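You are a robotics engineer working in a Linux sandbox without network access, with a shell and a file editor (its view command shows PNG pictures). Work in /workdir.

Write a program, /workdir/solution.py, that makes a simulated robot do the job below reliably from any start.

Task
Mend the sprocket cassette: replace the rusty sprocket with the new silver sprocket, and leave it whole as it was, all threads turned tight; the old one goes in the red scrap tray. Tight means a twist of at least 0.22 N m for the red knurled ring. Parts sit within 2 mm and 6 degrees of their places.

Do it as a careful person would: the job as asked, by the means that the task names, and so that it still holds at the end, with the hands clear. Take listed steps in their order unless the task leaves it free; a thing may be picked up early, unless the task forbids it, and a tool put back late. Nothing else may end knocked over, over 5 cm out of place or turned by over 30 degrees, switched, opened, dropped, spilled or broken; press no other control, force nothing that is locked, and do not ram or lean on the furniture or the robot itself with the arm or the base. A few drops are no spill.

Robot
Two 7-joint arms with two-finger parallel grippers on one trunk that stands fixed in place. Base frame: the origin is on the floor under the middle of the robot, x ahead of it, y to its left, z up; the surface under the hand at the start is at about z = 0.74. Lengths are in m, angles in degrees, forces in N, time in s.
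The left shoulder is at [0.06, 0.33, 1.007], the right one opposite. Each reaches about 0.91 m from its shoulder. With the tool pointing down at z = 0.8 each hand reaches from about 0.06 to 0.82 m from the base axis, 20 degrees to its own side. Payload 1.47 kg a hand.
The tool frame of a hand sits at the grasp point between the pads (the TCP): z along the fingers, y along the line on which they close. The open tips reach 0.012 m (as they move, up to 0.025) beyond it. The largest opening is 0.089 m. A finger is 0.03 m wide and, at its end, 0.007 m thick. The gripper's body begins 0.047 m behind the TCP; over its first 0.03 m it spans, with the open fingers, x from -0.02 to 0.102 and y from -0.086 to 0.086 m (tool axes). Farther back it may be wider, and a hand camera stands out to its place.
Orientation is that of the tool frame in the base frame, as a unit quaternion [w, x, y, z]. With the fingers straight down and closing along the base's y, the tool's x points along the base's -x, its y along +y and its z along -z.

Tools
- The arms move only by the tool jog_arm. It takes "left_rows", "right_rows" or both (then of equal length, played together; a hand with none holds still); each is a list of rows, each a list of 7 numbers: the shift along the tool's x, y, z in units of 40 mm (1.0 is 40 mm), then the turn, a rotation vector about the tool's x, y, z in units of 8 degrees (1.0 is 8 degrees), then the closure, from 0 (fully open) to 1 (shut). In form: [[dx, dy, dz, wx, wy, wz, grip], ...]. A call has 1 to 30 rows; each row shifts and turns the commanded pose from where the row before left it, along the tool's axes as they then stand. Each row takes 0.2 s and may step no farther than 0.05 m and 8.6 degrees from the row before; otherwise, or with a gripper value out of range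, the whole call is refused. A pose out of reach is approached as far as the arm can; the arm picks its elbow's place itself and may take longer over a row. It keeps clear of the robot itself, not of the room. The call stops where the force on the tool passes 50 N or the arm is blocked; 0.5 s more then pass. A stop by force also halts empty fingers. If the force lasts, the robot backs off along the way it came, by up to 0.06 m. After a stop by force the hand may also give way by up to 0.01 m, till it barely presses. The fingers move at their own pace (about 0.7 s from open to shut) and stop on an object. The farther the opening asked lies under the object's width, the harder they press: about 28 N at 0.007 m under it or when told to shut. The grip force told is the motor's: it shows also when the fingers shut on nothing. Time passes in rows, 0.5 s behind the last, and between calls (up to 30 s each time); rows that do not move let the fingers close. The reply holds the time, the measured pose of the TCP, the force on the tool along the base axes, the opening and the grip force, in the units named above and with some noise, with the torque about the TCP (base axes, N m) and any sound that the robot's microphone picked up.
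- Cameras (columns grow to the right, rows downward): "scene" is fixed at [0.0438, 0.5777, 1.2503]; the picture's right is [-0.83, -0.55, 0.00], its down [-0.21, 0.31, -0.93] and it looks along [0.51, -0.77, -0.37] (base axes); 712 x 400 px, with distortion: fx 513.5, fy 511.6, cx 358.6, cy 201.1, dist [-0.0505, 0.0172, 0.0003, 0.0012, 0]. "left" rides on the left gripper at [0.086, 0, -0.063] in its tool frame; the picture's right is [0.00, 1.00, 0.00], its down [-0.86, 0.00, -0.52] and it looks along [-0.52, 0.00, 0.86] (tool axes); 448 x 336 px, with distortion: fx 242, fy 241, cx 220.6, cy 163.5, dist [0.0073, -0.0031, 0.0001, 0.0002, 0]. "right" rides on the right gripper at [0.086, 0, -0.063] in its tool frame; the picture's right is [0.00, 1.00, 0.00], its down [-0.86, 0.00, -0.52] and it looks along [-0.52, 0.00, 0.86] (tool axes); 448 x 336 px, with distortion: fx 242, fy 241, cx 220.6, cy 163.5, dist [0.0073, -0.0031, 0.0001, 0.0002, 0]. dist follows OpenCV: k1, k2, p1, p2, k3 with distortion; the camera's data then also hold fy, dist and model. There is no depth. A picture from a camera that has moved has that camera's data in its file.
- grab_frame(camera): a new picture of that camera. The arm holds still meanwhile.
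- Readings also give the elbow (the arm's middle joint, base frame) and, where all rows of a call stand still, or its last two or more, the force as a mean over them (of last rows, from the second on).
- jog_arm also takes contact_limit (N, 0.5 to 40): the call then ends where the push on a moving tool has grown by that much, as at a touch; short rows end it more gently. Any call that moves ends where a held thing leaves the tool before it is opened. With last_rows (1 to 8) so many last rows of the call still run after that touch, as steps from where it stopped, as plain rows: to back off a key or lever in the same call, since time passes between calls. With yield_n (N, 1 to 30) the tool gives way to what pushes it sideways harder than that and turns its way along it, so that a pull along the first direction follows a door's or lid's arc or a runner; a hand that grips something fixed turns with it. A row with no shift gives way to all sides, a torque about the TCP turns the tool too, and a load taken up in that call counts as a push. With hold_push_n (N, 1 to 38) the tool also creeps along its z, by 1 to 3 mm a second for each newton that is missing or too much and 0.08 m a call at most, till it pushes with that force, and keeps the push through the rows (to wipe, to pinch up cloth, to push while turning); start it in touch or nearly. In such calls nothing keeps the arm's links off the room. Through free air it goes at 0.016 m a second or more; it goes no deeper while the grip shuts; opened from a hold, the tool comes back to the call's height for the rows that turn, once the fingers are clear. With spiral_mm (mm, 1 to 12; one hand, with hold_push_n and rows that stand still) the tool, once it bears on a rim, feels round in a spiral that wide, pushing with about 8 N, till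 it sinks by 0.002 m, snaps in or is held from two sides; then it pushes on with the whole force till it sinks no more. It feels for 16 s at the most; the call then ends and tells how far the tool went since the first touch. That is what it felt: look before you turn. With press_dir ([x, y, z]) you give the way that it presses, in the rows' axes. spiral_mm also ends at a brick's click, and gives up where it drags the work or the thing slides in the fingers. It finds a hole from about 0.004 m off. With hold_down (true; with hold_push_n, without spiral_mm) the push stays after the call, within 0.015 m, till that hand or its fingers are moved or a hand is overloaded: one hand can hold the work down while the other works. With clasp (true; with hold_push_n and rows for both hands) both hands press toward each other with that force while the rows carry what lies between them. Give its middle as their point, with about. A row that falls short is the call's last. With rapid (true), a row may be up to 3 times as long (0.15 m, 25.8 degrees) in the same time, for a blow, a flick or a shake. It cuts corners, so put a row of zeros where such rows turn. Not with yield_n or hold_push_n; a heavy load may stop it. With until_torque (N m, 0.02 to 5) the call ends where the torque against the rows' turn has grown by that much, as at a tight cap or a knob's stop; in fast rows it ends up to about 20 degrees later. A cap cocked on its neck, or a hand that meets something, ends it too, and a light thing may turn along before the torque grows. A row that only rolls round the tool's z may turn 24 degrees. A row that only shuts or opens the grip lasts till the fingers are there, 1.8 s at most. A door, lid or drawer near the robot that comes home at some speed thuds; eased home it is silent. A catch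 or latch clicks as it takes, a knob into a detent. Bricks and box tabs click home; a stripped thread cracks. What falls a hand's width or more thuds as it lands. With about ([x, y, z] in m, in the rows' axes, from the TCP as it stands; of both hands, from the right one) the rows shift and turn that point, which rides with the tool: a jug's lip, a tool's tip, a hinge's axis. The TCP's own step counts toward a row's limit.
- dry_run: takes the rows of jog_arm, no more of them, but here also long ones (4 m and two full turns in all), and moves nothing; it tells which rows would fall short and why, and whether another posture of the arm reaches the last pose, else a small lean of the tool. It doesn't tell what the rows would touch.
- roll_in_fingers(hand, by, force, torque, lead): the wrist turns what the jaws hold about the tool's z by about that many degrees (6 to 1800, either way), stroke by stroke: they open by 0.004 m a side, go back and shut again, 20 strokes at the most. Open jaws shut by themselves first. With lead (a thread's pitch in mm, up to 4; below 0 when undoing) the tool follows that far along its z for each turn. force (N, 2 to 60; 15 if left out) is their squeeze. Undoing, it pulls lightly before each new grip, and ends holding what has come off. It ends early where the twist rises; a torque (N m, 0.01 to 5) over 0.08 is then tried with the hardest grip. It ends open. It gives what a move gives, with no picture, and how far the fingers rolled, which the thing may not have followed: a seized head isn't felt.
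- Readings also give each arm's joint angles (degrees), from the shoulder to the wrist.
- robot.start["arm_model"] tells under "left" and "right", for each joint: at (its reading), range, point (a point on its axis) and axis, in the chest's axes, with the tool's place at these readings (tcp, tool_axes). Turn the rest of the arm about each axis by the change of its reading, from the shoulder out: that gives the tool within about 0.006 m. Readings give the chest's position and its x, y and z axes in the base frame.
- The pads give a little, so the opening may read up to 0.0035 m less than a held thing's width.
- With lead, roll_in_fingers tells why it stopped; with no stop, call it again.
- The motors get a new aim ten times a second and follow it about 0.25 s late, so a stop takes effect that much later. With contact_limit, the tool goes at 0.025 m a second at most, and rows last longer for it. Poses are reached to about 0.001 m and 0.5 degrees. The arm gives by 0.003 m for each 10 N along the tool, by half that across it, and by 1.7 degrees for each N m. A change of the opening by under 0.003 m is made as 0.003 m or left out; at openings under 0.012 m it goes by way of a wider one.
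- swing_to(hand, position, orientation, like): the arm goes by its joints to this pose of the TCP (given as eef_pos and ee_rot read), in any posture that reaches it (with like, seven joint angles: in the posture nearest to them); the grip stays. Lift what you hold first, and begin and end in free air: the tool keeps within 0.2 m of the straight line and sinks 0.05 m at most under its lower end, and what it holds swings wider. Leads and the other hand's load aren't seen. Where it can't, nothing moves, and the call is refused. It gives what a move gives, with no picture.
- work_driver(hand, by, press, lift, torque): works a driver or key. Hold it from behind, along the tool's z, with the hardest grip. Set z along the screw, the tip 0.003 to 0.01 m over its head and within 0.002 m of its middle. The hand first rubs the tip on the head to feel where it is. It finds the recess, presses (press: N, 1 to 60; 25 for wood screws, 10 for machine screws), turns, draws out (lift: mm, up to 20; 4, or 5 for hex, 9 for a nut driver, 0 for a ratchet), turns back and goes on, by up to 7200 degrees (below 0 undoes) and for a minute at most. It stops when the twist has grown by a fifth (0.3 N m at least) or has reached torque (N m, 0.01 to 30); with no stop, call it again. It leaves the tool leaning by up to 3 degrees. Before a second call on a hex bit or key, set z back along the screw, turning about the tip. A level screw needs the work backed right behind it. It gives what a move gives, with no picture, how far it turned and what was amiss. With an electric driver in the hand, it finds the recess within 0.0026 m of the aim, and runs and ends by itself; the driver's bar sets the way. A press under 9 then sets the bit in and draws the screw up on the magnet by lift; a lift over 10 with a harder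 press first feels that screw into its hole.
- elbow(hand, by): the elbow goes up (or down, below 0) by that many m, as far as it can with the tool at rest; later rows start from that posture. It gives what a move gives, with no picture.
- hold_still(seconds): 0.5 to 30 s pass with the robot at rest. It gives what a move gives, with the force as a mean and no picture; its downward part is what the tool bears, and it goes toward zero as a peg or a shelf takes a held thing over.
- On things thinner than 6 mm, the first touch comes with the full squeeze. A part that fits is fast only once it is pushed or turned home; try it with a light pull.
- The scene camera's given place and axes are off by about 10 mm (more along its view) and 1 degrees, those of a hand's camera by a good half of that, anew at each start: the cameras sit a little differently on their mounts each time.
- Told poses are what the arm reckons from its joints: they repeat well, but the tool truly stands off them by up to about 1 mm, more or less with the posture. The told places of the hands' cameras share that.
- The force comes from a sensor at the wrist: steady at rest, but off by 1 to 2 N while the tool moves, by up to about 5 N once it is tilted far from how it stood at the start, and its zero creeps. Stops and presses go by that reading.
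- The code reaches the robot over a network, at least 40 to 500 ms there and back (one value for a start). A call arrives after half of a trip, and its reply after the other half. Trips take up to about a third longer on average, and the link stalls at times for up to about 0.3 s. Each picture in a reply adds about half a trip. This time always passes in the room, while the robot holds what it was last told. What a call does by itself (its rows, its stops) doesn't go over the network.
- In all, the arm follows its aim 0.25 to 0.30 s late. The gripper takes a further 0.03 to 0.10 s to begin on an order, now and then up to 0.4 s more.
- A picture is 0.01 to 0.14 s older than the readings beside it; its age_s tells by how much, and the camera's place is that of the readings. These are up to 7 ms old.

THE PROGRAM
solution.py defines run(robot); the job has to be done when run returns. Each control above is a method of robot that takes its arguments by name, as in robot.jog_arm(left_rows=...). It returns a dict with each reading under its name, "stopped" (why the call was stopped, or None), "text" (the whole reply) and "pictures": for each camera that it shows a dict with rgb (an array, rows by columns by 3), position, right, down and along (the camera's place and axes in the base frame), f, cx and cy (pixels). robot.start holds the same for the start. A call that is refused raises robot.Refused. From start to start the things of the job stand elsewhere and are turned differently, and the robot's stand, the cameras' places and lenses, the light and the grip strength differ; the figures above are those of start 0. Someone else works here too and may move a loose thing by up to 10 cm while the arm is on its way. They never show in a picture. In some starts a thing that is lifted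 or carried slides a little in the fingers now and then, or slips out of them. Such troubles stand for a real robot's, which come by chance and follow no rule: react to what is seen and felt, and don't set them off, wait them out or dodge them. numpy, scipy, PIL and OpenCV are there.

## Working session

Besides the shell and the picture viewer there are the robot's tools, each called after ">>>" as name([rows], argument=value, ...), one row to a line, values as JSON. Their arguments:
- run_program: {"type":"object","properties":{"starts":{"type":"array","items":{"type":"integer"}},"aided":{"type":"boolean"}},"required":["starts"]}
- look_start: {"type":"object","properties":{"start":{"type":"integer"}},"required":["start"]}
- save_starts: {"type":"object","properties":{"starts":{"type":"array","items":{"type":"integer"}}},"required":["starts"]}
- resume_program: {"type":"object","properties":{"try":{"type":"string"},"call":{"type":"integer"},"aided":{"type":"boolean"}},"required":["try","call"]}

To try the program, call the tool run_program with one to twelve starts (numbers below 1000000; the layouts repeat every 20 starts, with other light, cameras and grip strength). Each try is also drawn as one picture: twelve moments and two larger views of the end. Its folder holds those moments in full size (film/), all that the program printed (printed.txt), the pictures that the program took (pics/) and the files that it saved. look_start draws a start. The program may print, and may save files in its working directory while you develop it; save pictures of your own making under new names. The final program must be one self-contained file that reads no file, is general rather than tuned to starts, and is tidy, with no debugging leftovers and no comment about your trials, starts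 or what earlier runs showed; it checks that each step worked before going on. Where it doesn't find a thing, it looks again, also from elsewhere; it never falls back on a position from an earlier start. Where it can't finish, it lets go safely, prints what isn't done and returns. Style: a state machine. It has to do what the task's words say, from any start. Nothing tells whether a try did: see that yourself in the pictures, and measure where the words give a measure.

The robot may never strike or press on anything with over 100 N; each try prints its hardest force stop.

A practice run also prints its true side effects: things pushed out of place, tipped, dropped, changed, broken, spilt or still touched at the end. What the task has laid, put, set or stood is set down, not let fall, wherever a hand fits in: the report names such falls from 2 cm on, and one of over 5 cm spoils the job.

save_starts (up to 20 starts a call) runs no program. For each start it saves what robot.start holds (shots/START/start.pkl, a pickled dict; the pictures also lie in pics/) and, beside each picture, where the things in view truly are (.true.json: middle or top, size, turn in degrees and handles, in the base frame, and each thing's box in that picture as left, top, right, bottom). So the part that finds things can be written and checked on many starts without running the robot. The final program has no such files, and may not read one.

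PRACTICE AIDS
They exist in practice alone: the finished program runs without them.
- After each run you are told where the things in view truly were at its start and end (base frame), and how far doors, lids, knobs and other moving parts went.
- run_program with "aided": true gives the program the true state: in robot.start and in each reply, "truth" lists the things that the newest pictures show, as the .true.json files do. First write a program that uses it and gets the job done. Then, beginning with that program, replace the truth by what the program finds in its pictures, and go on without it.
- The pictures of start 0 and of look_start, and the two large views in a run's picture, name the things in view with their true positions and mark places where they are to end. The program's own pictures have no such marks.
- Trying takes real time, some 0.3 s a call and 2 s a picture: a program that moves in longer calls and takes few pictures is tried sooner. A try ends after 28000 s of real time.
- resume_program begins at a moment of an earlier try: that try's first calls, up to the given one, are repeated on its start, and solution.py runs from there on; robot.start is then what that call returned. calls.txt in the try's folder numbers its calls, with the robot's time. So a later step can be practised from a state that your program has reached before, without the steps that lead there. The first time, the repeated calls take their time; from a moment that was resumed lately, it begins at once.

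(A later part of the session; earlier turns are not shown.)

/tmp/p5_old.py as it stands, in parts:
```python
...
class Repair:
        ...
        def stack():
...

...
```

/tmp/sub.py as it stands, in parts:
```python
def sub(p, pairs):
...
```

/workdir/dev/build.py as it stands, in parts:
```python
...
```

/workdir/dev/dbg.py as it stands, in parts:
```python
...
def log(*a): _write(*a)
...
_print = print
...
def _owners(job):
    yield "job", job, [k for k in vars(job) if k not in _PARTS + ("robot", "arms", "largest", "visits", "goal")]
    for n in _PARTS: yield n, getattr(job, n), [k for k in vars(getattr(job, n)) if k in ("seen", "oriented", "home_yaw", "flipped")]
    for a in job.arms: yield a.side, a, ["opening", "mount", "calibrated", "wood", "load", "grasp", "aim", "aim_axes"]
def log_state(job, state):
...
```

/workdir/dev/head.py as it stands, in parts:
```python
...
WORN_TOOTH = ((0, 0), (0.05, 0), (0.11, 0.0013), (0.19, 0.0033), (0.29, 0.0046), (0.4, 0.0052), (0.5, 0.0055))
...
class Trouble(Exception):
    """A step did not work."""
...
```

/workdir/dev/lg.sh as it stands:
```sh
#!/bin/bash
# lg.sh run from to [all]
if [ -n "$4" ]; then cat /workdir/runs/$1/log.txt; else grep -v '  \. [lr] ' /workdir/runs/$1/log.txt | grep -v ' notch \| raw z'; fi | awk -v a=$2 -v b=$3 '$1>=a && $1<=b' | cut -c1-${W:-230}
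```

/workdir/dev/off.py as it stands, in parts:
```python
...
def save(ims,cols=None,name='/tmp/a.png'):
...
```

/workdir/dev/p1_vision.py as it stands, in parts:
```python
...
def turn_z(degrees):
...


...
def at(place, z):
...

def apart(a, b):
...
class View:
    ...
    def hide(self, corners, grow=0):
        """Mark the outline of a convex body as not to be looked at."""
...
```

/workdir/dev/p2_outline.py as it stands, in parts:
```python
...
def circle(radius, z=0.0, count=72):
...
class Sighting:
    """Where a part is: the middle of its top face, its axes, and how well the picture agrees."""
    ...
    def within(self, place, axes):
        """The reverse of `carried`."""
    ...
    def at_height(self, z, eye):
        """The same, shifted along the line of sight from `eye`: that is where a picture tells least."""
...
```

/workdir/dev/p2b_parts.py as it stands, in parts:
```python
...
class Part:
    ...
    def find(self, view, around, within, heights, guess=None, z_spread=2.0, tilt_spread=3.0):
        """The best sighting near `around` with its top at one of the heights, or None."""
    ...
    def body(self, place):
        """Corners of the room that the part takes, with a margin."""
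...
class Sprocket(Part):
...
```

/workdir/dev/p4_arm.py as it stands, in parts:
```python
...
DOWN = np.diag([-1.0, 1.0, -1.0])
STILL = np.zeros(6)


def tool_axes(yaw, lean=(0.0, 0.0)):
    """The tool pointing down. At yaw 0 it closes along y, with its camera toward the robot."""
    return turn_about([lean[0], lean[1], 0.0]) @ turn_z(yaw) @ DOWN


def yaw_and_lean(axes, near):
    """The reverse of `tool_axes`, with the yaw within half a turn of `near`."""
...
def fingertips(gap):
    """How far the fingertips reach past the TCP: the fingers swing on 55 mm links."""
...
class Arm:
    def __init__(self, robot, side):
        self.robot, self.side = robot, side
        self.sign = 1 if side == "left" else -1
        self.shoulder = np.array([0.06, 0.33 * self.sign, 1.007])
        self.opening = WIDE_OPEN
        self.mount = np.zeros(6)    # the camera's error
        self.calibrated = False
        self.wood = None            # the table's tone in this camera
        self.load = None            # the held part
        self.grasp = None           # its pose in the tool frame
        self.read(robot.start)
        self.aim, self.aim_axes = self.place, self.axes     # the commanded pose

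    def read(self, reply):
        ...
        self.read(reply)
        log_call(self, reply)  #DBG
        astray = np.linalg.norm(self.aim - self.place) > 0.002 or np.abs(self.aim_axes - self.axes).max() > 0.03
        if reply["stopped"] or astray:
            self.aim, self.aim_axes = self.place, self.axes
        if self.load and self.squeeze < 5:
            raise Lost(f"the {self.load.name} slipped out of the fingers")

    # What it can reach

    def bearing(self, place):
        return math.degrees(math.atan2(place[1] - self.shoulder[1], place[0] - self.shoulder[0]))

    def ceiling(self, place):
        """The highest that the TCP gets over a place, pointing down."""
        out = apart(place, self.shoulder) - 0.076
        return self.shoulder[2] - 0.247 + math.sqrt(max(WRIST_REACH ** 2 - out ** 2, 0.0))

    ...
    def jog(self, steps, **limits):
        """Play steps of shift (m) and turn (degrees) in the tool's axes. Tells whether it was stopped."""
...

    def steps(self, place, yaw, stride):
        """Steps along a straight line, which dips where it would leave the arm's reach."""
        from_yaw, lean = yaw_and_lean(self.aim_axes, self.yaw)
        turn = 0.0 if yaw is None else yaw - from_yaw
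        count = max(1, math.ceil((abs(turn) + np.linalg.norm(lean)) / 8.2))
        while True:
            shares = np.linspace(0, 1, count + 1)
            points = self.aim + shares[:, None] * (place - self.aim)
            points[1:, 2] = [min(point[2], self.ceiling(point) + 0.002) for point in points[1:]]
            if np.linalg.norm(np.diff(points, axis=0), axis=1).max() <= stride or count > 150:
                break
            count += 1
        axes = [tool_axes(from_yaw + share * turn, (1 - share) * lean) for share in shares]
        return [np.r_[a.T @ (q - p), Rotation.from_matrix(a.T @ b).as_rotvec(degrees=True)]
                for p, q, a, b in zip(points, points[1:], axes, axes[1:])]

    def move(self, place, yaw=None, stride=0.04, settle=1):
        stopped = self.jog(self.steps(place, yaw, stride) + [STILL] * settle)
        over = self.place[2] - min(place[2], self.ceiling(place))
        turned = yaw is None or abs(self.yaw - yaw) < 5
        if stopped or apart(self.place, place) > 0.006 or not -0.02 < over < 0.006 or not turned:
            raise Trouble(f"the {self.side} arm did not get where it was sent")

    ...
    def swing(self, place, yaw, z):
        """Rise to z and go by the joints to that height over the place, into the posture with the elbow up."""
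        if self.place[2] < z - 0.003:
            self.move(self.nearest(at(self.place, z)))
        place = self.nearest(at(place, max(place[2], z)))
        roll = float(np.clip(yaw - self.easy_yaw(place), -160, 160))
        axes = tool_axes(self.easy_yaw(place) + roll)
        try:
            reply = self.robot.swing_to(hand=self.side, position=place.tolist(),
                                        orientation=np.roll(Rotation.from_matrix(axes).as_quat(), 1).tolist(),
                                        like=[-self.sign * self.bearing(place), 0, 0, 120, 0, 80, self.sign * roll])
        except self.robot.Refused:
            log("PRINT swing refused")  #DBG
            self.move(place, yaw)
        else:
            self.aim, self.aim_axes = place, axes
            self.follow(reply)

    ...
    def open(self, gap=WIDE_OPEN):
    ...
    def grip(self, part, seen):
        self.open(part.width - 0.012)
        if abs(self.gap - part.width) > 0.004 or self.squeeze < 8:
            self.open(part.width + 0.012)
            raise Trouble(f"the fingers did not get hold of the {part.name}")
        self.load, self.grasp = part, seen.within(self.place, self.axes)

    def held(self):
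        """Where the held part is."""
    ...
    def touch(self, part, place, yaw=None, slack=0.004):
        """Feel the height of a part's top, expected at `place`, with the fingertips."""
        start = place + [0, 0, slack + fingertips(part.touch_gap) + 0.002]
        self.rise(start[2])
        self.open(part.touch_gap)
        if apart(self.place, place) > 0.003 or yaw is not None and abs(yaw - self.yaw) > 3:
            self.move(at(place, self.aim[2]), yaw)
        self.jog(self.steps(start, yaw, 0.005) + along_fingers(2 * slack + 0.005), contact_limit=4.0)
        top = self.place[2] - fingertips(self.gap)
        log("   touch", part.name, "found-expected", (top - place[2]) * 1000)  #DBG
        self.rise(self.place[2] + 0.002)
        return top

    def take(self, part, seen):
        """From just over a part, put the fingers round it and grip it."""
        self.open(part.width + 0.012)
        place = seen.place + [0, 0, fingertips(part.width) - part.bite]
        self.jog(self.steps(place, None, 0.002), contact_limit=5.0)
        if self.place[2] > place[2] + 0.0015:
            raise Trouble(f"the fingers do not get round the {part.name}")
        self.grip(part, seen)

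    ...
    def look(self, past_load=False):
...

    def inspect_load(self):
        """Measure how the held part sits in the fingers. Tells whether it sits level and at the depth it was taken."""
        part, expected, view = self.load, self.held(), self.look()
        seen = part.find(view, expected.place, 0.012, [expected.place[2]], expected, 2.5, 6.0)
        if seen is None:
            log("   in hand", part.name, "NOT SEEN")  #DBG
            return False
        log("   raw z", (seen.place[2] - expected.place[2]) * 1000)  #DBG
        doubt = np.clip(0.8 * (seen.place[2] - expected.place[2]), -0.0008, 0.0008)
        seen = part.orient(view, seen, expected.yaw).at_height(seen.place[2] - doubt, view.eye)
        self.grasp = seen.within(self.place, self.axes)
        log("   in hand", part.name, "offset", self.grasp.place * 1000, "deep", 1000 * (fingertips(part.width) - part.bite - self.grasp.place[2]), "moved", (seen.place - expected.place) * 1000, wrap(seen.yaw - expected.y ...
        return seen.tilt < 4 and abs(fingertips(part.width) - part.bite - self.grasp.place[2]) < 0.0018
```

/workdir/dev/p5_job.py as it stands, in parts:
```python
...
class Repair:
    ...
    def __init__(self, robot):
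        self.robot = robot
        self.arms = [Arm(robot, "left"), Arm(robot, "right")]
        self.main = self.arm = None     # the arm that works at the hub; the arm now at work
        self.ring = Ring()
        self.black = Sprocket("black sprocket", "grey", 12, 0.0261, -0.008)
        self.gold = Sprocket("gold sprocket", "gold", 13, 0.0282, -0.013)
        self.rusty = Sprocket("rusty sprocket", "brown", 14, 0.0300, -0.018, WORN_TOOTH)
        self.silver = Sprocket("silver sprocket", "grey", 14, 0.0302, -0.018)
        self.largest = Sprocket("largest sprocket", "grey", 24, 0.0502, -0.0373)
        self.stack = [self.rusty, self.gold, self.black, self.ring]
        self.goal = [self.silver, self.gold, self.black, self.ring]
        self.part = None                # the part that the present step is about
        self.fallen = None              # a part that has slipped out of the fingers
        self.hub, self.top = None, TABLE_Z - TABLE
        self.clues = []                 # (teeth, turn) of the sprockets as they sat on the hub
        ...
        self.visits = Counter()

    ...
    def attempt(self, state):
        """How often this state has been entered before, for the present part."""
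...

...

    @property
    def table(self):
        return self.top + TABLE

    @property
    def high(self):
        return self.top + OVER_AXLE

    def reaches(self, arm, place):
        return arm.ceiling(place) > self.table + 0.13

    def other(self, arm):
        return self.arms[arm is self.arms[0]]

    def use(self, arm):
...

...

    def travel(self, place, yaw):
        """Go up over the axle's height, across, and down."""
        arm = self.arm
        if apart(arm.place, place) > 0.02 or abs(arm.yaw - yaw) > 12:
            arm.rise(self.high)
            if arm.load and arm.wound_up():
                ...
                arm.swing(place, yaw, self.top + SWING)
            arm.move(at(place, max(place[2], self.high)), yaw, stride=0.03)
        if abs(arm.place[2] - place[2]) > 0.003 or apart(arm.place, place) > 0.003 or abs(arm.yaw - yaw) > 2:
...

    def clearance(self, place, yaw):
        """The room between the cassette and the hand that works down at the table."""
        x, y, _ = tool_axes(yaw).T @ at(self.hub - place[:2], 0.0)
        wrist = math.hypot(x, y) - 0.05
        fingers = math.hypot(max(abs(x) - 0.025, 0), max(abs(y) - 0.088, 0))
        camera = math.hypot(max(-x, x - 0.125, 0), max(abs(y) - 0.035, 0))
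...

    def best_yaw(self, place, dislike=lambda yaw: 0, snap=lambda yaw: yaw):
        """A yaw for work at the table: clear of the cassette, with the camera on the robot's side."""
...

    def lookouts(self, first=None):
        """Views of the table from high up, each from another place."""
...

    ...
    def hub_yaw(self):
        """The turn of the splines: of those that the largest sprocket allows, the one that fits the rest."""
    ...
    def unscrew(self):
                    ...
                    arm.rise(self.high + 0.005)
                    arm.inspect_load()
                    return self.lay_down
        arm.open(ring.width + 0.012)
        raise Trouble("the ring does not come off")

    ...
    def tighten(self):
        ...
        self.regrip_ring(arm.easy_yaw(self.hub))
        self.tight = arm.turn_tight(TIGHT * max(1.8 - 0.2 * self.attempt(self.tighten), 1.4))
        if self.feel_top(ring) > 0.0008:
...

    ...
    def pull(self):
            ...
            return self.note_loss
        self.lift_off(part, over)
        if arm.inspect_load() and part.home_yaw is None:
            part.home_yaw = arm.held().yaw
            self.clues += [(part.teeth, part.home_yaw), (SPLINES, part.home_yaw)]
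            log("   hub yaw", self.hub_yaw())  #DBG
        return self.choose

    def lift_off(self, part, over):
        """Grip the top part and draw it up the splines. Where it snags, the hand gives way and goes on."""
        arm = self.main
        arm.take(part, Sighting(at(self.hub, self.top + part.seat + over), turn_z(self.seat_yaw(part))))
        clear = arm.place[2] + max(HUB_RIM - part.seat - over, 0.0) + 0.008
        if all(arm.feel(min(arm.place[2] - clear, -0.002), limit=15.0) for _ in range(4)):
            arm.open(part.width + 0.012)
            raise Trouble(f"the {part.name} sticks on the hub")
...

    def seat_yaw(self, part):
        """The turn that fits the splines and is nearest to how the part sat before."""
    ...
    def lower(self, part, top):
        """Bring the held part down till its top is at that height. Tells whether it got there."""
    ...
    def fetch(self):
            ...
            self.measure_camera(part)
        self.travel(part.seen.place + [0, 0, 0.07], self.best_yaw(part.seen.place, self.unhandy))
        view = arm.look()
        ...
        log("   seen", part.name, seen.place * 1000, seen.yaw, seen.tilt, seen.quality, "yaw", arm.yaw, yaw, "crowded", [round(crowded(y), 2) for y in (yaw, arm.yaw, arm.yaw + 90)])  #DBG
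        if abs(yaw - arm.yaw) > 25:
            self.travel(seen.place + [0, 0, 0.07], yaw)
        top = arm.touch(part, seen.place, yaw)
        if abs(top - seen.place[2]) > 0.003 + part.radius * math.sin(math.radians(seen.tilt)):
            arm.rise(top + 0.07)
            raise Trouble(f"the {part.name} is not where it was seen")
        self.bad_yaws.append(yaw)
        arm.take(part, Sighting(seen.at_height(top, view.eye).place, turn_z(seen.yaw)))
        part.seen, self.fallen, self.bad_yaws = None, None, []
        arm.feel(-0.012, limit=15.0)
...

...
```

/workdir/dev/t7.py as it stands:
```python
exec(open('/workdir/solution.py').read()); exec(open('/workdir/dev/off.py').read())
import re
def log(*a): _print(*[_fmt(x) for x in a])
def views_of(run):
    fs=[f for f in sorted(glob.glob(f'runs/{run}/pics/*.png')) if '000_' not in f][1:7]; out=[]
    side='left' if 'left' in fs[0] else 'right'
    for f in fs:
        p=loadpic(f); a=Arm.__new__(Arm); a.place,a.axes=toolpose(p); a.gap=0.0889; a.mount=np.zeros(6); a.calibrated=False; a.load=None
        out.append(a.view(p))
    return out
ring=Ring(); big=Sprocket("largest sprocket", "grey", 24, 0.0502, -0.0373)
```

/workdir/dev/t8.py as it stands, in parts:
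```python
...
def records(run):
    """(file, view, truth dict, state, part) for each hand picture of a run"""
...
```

View /tmp/a.png

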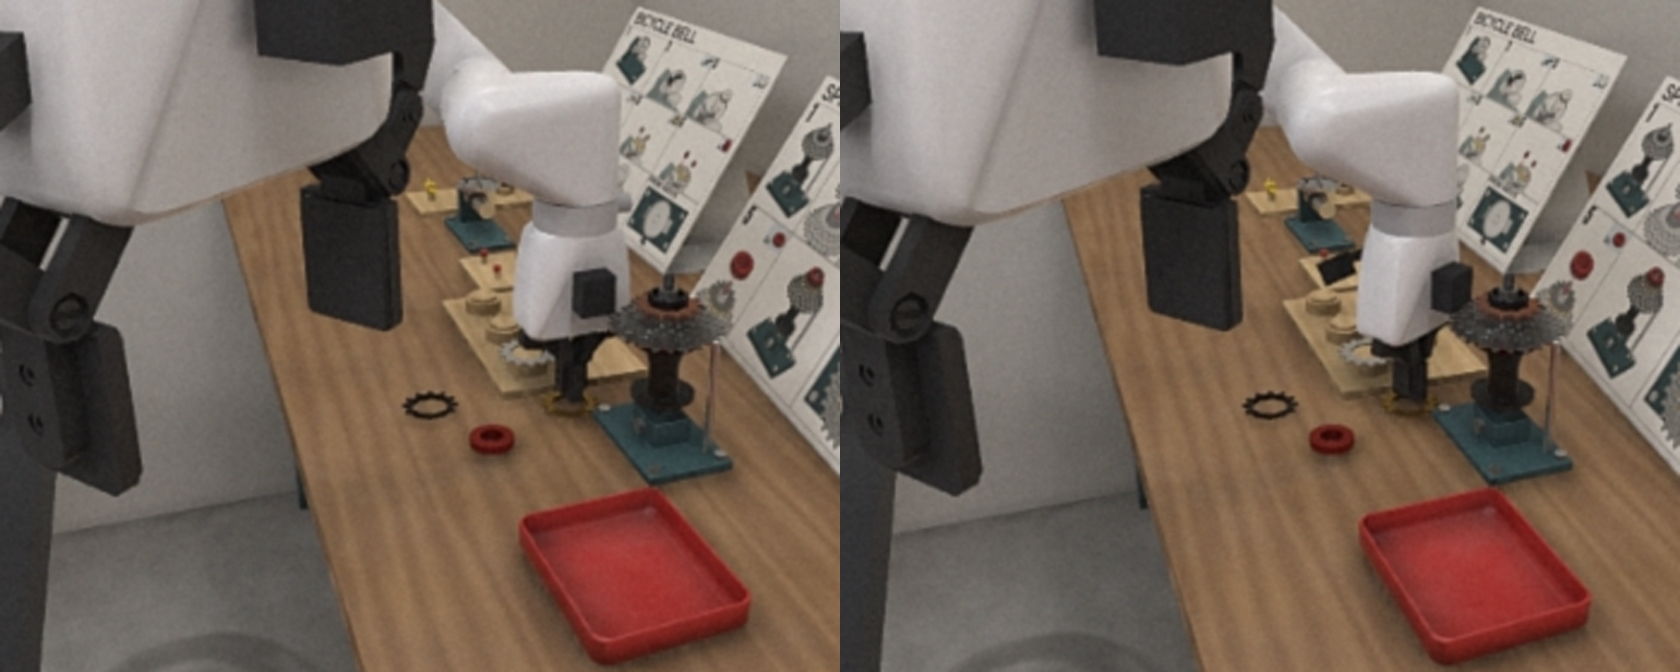

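```bash
cd /workdir; python3 dev/build.py >/dev/null; cat > /tmp/q2.py <<'E'
exec(open('/workdir/dev/t8.py').read())
black = Sprocket("black sprocket", "grey", 12, 0.0261, -0.008)
gold = Sprocket("gold sprocket", "gold", 13, 0.0282, -0.013)
rusty = Sprocket("rusty sprocket", "brown", 14, 0.0300, -0.018, WORN_TOOTH)
ims=[]
for d in sorted(glob.glob('runs/018*')+glob.glob('runs/017*')):
    run=d[5:]
    for f,a,v,t,s in records(run):
        if s in('pull black sprocket','pull gold sprocket'):
            part,below=(black,gold) if 'black' in s else (gold,rusty)
            held=t[part.name][0]+[0,0,0.0025]; hub=at(held,0.8946+below.seat)
            x=below.find(v,held,0.004,[held[2]-0.005],None,1.0)
            y=below.find(v,hub,0.004,[hub[2]],None,1.0)
            v.hide(np.vstack([circle(part.radius-0.002, z) for z in (0,-0.003)])+held)
            z=below.find(v,hub,0.004,[hub[2]],None,1.0)
            _print(run,part.name[:5],[q and round(q.quality,2) for q in (x,y,z)])
            if run in('018_start21','018_start28'): ims.append(v.rgb)
save(ims)
E
python3 /tmp/q2.py
```

```text
017_start22 black [None, np.float64(0.35), np.float64(0.95)]
017_start22 gold  [None, np.float64(0.75), np.float64(0.91)]
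017_start24 black [None, np.float64(0.6), np.float64(0.9)]
017_start24 gold  [None, np.float64(0.71), np.float64(0.95)]
017_start30 black [None, np.float64(0.57), np.float64(0.92)]
017_start30 gold  [None, np.float64(0.63), np.float64(0.93)]
018_start21 black [None, None, None]
018_start28 black [None, np.float64(0.56), np.float64(0.87)]
018_start28 gold  [None, np.float64(0.52), np.float64(0.88)]
018_start31 black [None, np.float64(0.61), np.float64(0.86)]
018_start31 gold  [None, np.float64(0.7), np.float64(0.89)]
018_start32 black [None, None, np.float64(0.9)]
018_start32 gold  [None, np.float64(0.68), np.float64(0.9)]
018_start33 black [None, None, np.float64(0.9)]
018_start33 gold  [None, np.float64(0.61), np.float64(0.9)]
018_start34 black [None, None, np.float64(0.88)]
018_start34 gold  [None, np.float64(0.63), np.float64(0.94)]
018_start35 black [None, None, np.float64(0.92)]
018_start35 gold  [None, np.float64(0.55), np.float64(0.95)]
018_start37 black [None, np.float64(0.67), np.float64(0.93)]
018_start37 gold  [None, np.float64(0.68), np.float64(0.82)]
018_start38 black [None, None, np.float64(0.98)]
018_start38 gold  [None, np.float64(0.67), np.float64(0.96)]
018_start39 black [None, np.float64(0.62), np.float64(0.94)]
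018_start39 gold  [None, np.float64(0.77), np.float64(0.95)]
```

View /tmp/a.png

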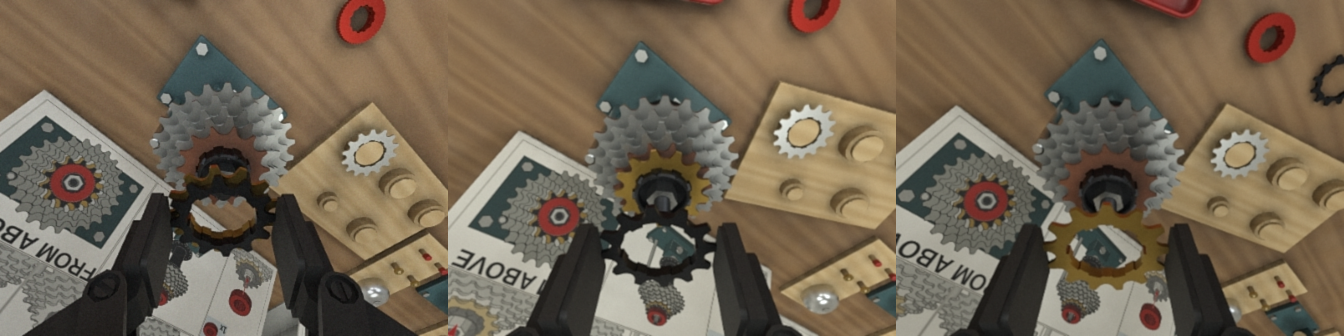

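```bash
cd /workdir; cat /tmp/sub.py; cp -r dev /tmp/dev_backup_019; cat > /tmp/e.py <<'E'
exec(open('/tmp/sub.py').read())
sub('p4_arm.py',[
("STILL = np.zeros(6)\n","STILL = np.zeros(6)\nUPRIGHT = np.zeros(2)\n"),
("def tool_axes(yaw, lean=(0.0, 0.0)):","def tool_axes(yaw, lean=UPRIGHT):"),
("        self.grasp = None           # its pose in the tool frame\n","        self.grasp = None           # its pose in the tool frame\n        self.depth = 0.0            # how far along the fingers it lay when it was gripped\n"),
("    # What it can reach\n",'''    @property
    def lean(self):
        """How the tool is meant to lean: a slight lean is only the arm's give."""
        lean = yaw_and_lean(self.aim_axes, self.yaw)[1]
        return lean if np.linalg.norm(lean) > 4 else UPRIGHT

    def tips(self, gap):
        """From the TCP to the fingertips: to their middle, or to their lower end if the tool leans."""
        axes = tool_axes(self.yaw, self.lean)
        end = -0.009 * np.sign(round(axes[2, 0], 3))
        return axes @ [end, 0, fingertips(gap)] - [0, 0, 0.006 * abs(axes[2, 0])]

    # What it can reach
'''),
('''    def steps(self, place, yaw, stride):
        """Steps along a straight line, which dips where it would leave the arm's reach."""
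        from_yaw, lean = yaw_and_lean(self.aim_axes, self.yaw)
        turn = 0.0 if yaw is None else yaw - from_yaw
        count = max(1, math.ceil((abs(turn) + np.linalg.norm(lean)) / 8.2))
''','''    def steps(self, place, yaw, stride, lean=None):
        """Steps along a straight line, which dips where it would leave the arm's reach."""
        from_yaw, from_lean = yaw_and_lean(self.aim_axes, self.yaw)
        turn = 0.0 if yaw is None else yaw - from_yaw
        tip = (self.lean if lean is None else lean) - from_lean
        count = max(1, math.ceil((abs(turn) + np.linalg.norm(tip)) / 8.2))
'''),
("(1 - share) * lean) for share","from_lean + share * tip) for share"),
('''    def move(self, place, yaw=None, stride=0.04, settle=1):
        stopped = self.jog(self.steps(place, yaw, stride) + [STILL] * settle)''','''    def move(self, place, yaw=None, stride=0.04, settle=1, lean=None):
        stopped = self.jog(self.steps(place, yaw, stride, lean) + [STILL] * settle)'''),
("            self.move(place, yaw)\n        else:","            self.move(place, yaw, lean=UPRIGHT)\n        else:"),
("        self.load, self.grasp = part, seen.within(self.place, self.axes)\n","        self.load, self.grasp = part, seen.within(self.place, self.axes)\n        self.depth = self.grasp.place[2]\n"),
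('''        start = place + [0, 0, slack + fingertips(part.touch_gap) + 0.002]
''','''        start = place - self.tips(part.touch_gap) + [0, 0, slack + 0.002]
'''),
('''        if apart(self.place, place) > 0.003 or yaw is not None and abs(yaw - self.yaw) > 3:
            self.move(at(place, self.aim[2]), yaw)''','''        if apart(self.place, start) > 0.003 or yaw is not None and abs(yaw - self.yaw) > 3:
            self.move(at(start, self.aim[2]), yaw)'''),
("top = self.place[2] - fingertips(self.gap)\n","top = self.place[2] + self.tips(self.gap)[2]\n"),
('''    def take(self, part, seen):
        """From just over a part, put the fingers round it and grip it."""
        self.open(part.width + 0.012)
        place = seen.place + [0, 0, fingertips(part.width) - part.bite]
''','''    def take(self, part, seen, bite):
        """From just over a part, put the fingers round it, that deep, and grip it."""
        self.open(part.width + 0.012)
        place = seen.place - self.tips(part.width) - [0, 0, bite]
'''),
('''    def inspect_load(self):''','''    def inspect_load(self, view=None):'''),
("self.load, self.held(), self.look()","self.load, self.held(), view or self.look()"),
("1000 * (fingertips(part.width) - part.bite - self.grasp.place[2])","1000 * (self.depth - self.grasp.place[2])"),
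("abs(fingertips(part.width) - part.bite - self.grasp.place[2]) < 0.0018","abs(self.grasp.place[2] - self.depth) < 0.0018"),
])
sub('p5_job.py',[
('''    def travel(self, place, yaw):
        """Go up over the axle's height, across, and down."""
        arm = self.arm
        if apart(arm.place, place) > 0.02 or abs(arm.yaw - yaw) > 12:
''','''    def travel(self, place, yaw, lean=UPRIGHT):
        """Go up over the axle's height, across, and down."""
        arm = self.arm
        if apart(arm.place, place) > 0.02 or abs(arm.yaw - yaw) > 12 or not np.allclose(arm.lean, lean, atol=2):
'''),
("arm.move(at(place, max(place[2], self.high)), yaw, stride=0.03)","arm.move(at(place, max(place[2], self.high)), yaw, stride=0.03, lean=lean)"),
("wrist = math.hypot(x, y) - 0.05\n","wrist = math.hypot(x, y) - 0.053\n"),
('''    def lookouts(self''','''    def best_lean(self, place, yaw):
        """Close to the cassette the hand leans away from it, about the line on which the fingers close."""
        short = 0.01 - self.clearance(place, yaw)
        if short < 0:
            return UPRIGHT
        side = tool_axes(yaw)[:2, 0]
        away = side * np.sign(side @ (place[:2] - self.hub))
        return np.array([-away[1], away[0]]) * np.clip(short / 0.002, 7, 15)

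    def over(self, place):
        """Where the hand stands to look at a loose part: above it, but not against the cassette."""
        out = place[:2] - self.hub
        if place[2] < self.top + self.largest.seat:
            out *= max(1.0, 0.115 / np.linalg.norm(out))
        return at(self.hub + out, place[2] + 0.07)

    def lookouts(self'''),
("max(1.8 - 0.2 * self.attempt(self.tighten), 1.4)","max(1.8 - 0.2 * self.attempt(self.tighten), 1.25)"),
('''        self.lift_off(part, over)
        if arm.inspect_load() and part.home_yaw is None:
''','''        self.lift_off(part, over)
        view = arm.look()
        if arm.inspect_load(view) and part.home_yaw is None:
'''),
('''            log("   hub yaw", self.hub_yaw())  #DBG
        return self.choose
''','''            log("   hub yaw", self.hub_yaw())  #DBG
        if self.stack and self.attempt(self.pull) < 3:
            under = self.stack[-1]
            view.hide(part.body(arm.held().place))
            if under.find(view, self.hub, 0.004, [self.top + under.seat]) is None:
                if self.lower(part, self.top + part.seat):
                    self.stack.append(part)
                raise Trouble(f"the {under.name} did not stay on the hub when the {part.name} was lifted")
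        return self.choose
'''),
('''        arm.take(part, Sighting(at(self.hub, self.top + part.seat + over), turn_z(self.seat_yaw(part))))
''','''        seen = Sighting(at(self.hub, self.top + part.seat + over), turn_z(self.seat_yaw(part)))
        arm.take(part, seen, min(part.bite, part.height - 0.0016))
'''),
("self.travel(part.seen.place + [0, 0, 0.07], self.best_yaw(part.seen.place, self.unhandy))","self.travel(self.over(part.seen.place), self.best_yaw(part.seen.place, self.unhandy))"),
('''        if abs(yaw - arm.yaw) > 25:
            self.travel(seen.place + [0, 0, 0.07], yaw)
        top = arm.touch(part, seen.place, yaw)
''','''        lean = self.best_lean(seen.place, yaw)
        if abs(yaw - arm.yaw) > 25 or lean.any():
            self.travel(self.over(seen.place), yaw, lean)
        self.bad_yaws.append(yaw)
        top = arm.touch(part, seen.place, yaw)
'''),
('''        self.bad_yaws.append(yaw)
        arm.take(part, Sighting(seen.at_height(top, view.eye).place, turn_z(seen.yaw)))
''','''        arm.take(part, Sighting(seen.at_height(top, view.eye).place, turn_z(seen.yaw)), part.bite)
'''),
('''        arm.inspect_load()
        return self.choose

    def measure_camera''','''        arm.inspect_load()
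        return self.lay_down if lean.any() else self.choose

    def measure_camera'''),
])
sub('dbg.py',[('"load", "grasp", "aim"','"load", "grasp", "depth", "aim"')])
E
python3 /tmp/e.py; python3 dev/build.py; sed -i 's/v.hide(np.vstack(\[circle(part.radius-0.002, z) for z in (0,-0.003)\])+held)/v.hide(part.body(held))/; s/z=below.find(v,hub,0.004,\[hub\[2\]\],None,1.0)/z=below.find(v,hub,0.004,[hub[2]])/' /tmp/q2.py; python3 /tmp/q2.py | awk '{print $1,$2,$NF}' | tr '\n' ';'
```

```text
def sub(p, pairs):
    p='/workdir/dev/'+p
    s=open(p).read()
    for a,b in pairs:
        assert s.count(a)==1,(p,a,s.count(a))
        s=s.replace(a,b)
    open(p,'w').write(s)
1584 lines
017_start22 black None];017_start22 gold 0.84];017_start24 black np.float64(0.98)];017_start24 gold np.float64(0.94)];017_start30 black np.float64(0.95)];017_start30 gold np.float64(0.88)];018_start21 black None];018_start28 black np.float64(0.98)];018_start28 gold np.float64(0.95)];018_start31 black None];018_start31 gold 0.83];018_start32 black np.float64(0.96)];018_start32 gold np.float64(0.93)];018_start33 black 0.92];018_start33 gold np.float64(0.87)];018_start34 black np.float64(0.96)];018_start34 gold np.float64(0.89)];018_start35 black np.float64(0.95)];018_start35 gold np.float64(0.94)];018_start37 black None];018_start37 gold 0.74];018_start38 black 0.9];018_start38 gold np.float64(0.98)];018_start39 black np.float64(0.98)];018_start39 gold np.float64(0.95)];
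```

```bash
cd /workdir; cat > /tmp/e.py <<'E'
exec(open('/tmp/sub.py').read())
sub('p5_job.py',[
("            view.hide(part.body(arm.held().place))\n","            view.hide(circle(part.radius - 0.001, -0.001) + arm.held().place)\n"),
])
E
python3 /tmp/e.py; python3 dev/build.py; sed -i 's/v.hide(part.body(held))/v.hide(circle(part.radius - 0.001, -0.001) + held)/' /tmp/q2.py; python3 /tmp/q2.py | awk '{print $1,$2,$NF}' | sed 's/np.float64//' | tr '\n' ';'; python3 dev/build.py resume=runs/018_start21/state_139.pkl
```

```text
1584 lines
017_start22 black (0.94)];017_start22 gold (0.91)];017_start24 black (0.9)];017_start24 gold (0.94)];017_start30 black (0.95)];017_start30 gold (0.91)];018_start21 black None];018_start28 black (0.86)];018_start28 gold (0.84)];018_start31 black (0.85)];018_start31 gold (0.9)];018_start32 black (0.89)];018_start32 gold (0.88)];018_start33 black (0.86)];018_start33 gold (0.91)];018_start34 black (0.87)];018_start34 gold (0.94)];018_start35 black (0.9)];018_start35 gold (0.94)];018_start37 black (0.95)];018_start37 gold (0.8)];018_start38 black (0.99)];018_start38 gold (0.96)];018_start39 black (0.95)];018_start39 gold (0.93)];1586 lines
```

>>> resume_program(try="018_start21", call=139, aided=true)

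```text
start 21: the program ran to its end; ended at 669 s after 250 calls; force stops 0; side effects: none; picture: runs/020_start21/film.png
truly, at the start (base frame, m): new silver sprocket middle [0.611, 0.237, 0.766], turned -91.0 degrees; gold sprocket middle [0.68, 0.08, 0.879], turned -90.0 degrees; black sprocket middle [0.68, 0.08, 0.884], turned -90.0 degrees; red knurled ring middle [0.68, 0.08, 0.888], turned -90.0 degrees; rusty sprocket middle [0.68, 0.08, 0.874], turned -90.0 degrees; scrap tray top [0.572, -0.088, 0.744], turned -89.0 degrees; red scrap tray middle [0.572, -0.088, 0.752], turned -89.0 degrees
truly, at the end (base frame, m): new silver sprocket middle [0.68, 0.08, 0.874], turned -90.0 degrees; gold sprocket middle [0.68, 0.08, 0.879], turned -90.0 degrees; black sprocket middle [0.68, 0.08, 0.884], turned -90.0 degrees; red knurled ring middle [0.68, 0.08, 0.888], turned -173.0 degrees; rusty sprocket middle [0.566, -0.089, 0.746], turned -136.0 degrees; scrap tray top [0.572, -0.088, 0.744], turned -89.0 degrees
477s the red ring is not where it was seen
668s The cassette is mended and the rusty sprocket lies in the scrap tray.
```

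```bash
cd /workdir; W=215 dev/lg.sh 020_start21 238 520 | grep -v '^ *[0-9.]* *PIC [0-9]* $' | cut -c1-215 | head -90
```

```text
 245.5       PIC 144 new silver sprocket [0.611, 0.238, 0.766] y-90.0 t0; gold sprocket [0.629, 0.168, 0.742] y-148.0 t0; black sprocket [0.503, 0.208, 0.742] y-90.0 t0; red knurled ring [0.537, 0.122, 0.746] y-174.
 245.5    seen gold sprocket [628.38 167.90 744.85] -148.07 0.1194 0.9845 yaw 307.18 271.93 crowded [0. 0.22 0.54]
 257.8    touch gold sprocket found-expected -0.131
 266.2       PIC 157 gold sprocket [0.628, 0.169, 0.783] y-148.0 t1
 266.2    in hand gold sprocket offset [7.12 0.1884 18.95] deep -0.0474 moved [0.2103 -1.18 0.0988] -0.0784 tilt 0.5277 q 0.9991 at [0.6281 0.1676 0.7851]
 266.2 STATE lay_down gold sprocket #157
 272.1       PIC 161 gold sprocket [0.495, 0.049, 0.843] y-147.0 t7
 272.1    in hand gold sprocket offset [7.06 -0.1862 18.87] deep 0.0313 moved [-0.3707 -0.0834 0.0783] -0.1008 tilt 6.77 q 0.9554 at [0.4945 0.0469 0.8455]
 272.1       PIC 162 gold sprocket [0.495, 0.049, 0.844] y-147.0 t7
 272.1    spot [0.4957 0.04] seen 0.5806 not bare 0.001
 277.7    put gold sprocket over floor -1.85 [0.2 0.3 -0.2]
 281.0 STATE pull rusty sprocket #166
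 295.7    touch rusty sprocket found-expected 0.0168
 304.5       PIC 179 gold sprocket [0.496, 0.049, 0.742] y-147.0 t0; rusty sprocket [0.679, 0.081, 0.922] y-90.0 t0
 304.5    in hand rusty sprocket offset [-0.6958 -0.3122 17.54] deep 0.1041 moved [0.3046 0.2588 0.1048] -118.53 tilt 0.4862 q 0.9476 at [0.6795 0.0804 0.9239]
 304.5    hub yaw 269.95
 304.5 STATE scrap rusty sprocket #179
 307.1       PIC 181 rusty sprocket [0.572, -0.088, 0.921] y-136.0 t1
 307.1    tray [[0.5713 -0.0886] 91.74 True]
 308.9       PIC 183 rusty sprocket [0.571, -0.088, 0.851] y-136.0 t1
 308.9    tray [[0.5663 -0.0886] 90.00 True]
 315.5    put rusty sprocket over floor -0.5495 [-0.3 0.1 0.4]
 318.7       PIC 189 rusty sprocket [0.566, -0.089, 0.746] y-136.0 t0
 318.7    scrapped 1.67 1.00
 318.7 STATE fetch silver sprocket #189
 326.9    seen silver sprocket [611.30 237.77 768.59] -90.23 0.2597 0.9703 yaw 53.23 49.77 crowded [0. 0. 0.]
 333.2    touch silver sprocket found-expected 0.2933
 341.8       PIC 204 new silver sprocket [0.611, 0.238, 0.81] y-90.0 t1
 341.8    in hand silver sprocket offset [-0.0302 -0.1874 16.31] deep 0.012 moved [-0.611 0.3452 0.0108] 0.2947 tilt 0.9072 q 0.9329 at [0.6114 0.2379 0.8127]
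 341.8 STATE fit silver sprocket #204
 345.8       PIC 207 new silver sprocket [0.679, 0.081, 0.925] y-90.0 t1
 345.8    in hand silver sprocket offset [-0.8234 -0.2823 16.14] deep 0.1835 moved [0.5855 0.5435 0.1715] 0.0732 tilt 0.927 q 0.889 at [0.6794 0.0813 0.9272]
 350.9    aim error [-0.1639 0.9538 -0.1793] 0.1934
 352.9    lowered silver sprocket short 9.92
 354.3    lowered silver sprocket short 8.72
 355.6    lowered silver sprocket short 8.22
 357.6    pressed 4.52
 375.9    spiralled 0.6128 [0.7953 0.4045]
 375.9 STATE check_seat silver sprocket #216
 381.8    touch silver sprocket found-expected 0.483
 385.5       PIC 224 new silver sprocket [0.68, 0.08, 0.874] y-89.0 t0
 385.5    seated silver sprocket [[0.4712 0.3252 0.1616] 0.3183 0.9468]
 385.5 STATE fetch gold sprocket #224
 390.1    seen gold sprocket [495.97 48.17 744.59] -147.03 0.0953 0.9165 yaw 2.29 -7.03 crowded [0. 0. 0.]
 396.7    touch gold sprocket found-expected 0.1327
 405.1       PIC 237 gold sprocket [0.495, 0.049, 0.785] y-147.0 t0
 405.1    in hand gold sprocket offset [-0.1348 -0.2803 17.65] deep 0.1288 moved [0.3459 -0.0255 0.1296] 0.0656 tilt 0.1729 q 0.7287 at [0.4953 0.0485 0.7874]
 405.1 STATE fit gold sprocket #237
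 409.5       PIC 240 gold sprocket [0.679, 0.08, 0.924] y-91.0 t0
 409.5    in hand gold sprocket offset [-0.0833 -0.1869 17.55] deep 0.2299 moved [-0.1047 0.0209 0.1009] 0.0313 tilt 0.4641 q 0.8951 at [0.6792 0.0799 0.9263]
 413.0    aim error [-0.6163 -0.2444 0.5121] 0.0815
 415.7    lowered gold sprocket short -0.1876
 415.7 STATE check_seat gold sprocket #243
 421.3    touch gold sprocket found-expected -0.0832
 425.1       PIC 251 new silver sprocket [0.68, 0.08, 0.874] y-90.0 t0; gold sprocket [0.68, 0.08, 0.879] y-90.0 t0
 425.1    seated gold sprocket [[0.3139 -0.0381 -0.2471] 0.594 0.8632]
 425.1 STATE fetch black sprocket #251
 429.8    seen black sprocket [503.26 207.22 745.15] 149.69 0.2053 0.9616 yaw 19.58 29.69 crowded [0. 0. 0.]
 436.5    touch black sprocket found-expected -0.368
 444.9       PIC 264 black sprocket [0.504, 0.208, 0.785] y-90.0 t0
 444.9    in hand black sprocket offset [-0.8032 -0.644 17.92] deep 0.0028 moved [0.8021 -0.6384 -0.] -0.0095 tilt 0.3829 q 0.7647 at [0.5038 0.2071 0.7873]
 444.9 STATE fit black sprocket #264
 449.6       PIC 267 black sprocket [0.68, 0.081, 0.924] y-90.0 t0
 449.6    in hand black sprocket offset [-1.05 0.0337 17.87] deep 0.048 moved [-0.1226 0.711 0.0424] 0.0127 tilt 0.6153 q 0.8417 at [0.6806 0.0811 0.9264]
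 453.1    aim error [-0.3166 0.5586 0.7864] 0.2237
 455.3    lowered black sprocket short -0.0126
 455.3 STATE check_seat black sprocket #270
 461.1    touch black sprocket found-expected -0.0832
 464.7       PIC 278 black sprocket [0.68, 0.08, 0.884] y-90.0 t0
 464.7    seated black sprocket [[-0.072 0.0048 0.1568] 0.3522 0.9708]
 464.7 STATE fetch red ring #278
 468.8    seen red ring [536.91 121.92 752.23] 0.0038 0.4838 0.9517 yaw 11.25 11.43 crowded [0. 0. 0.]
 474.2    touch red ring found-expected -7.60
 476.6 PRINT the red ring is not where it was seen
 476.6 STATE fetch red ring #285
 490.9       PIC 292 red knurled ring [0.527, 0.193, 0.746] y-168.0 t0
 501.4 STATE fetch red ring #297
 506.2    seen red ring [526.44 193.29 751.98] -0.0047 0.2797 0.9708 yaw 82.62 82.66 crowded [0. 0. 0.]
 511.6    touch red ring found-expected 0.5623
```

```bash
cd /workdir; python3 dev/build.py
```

```text
1584 lines
```

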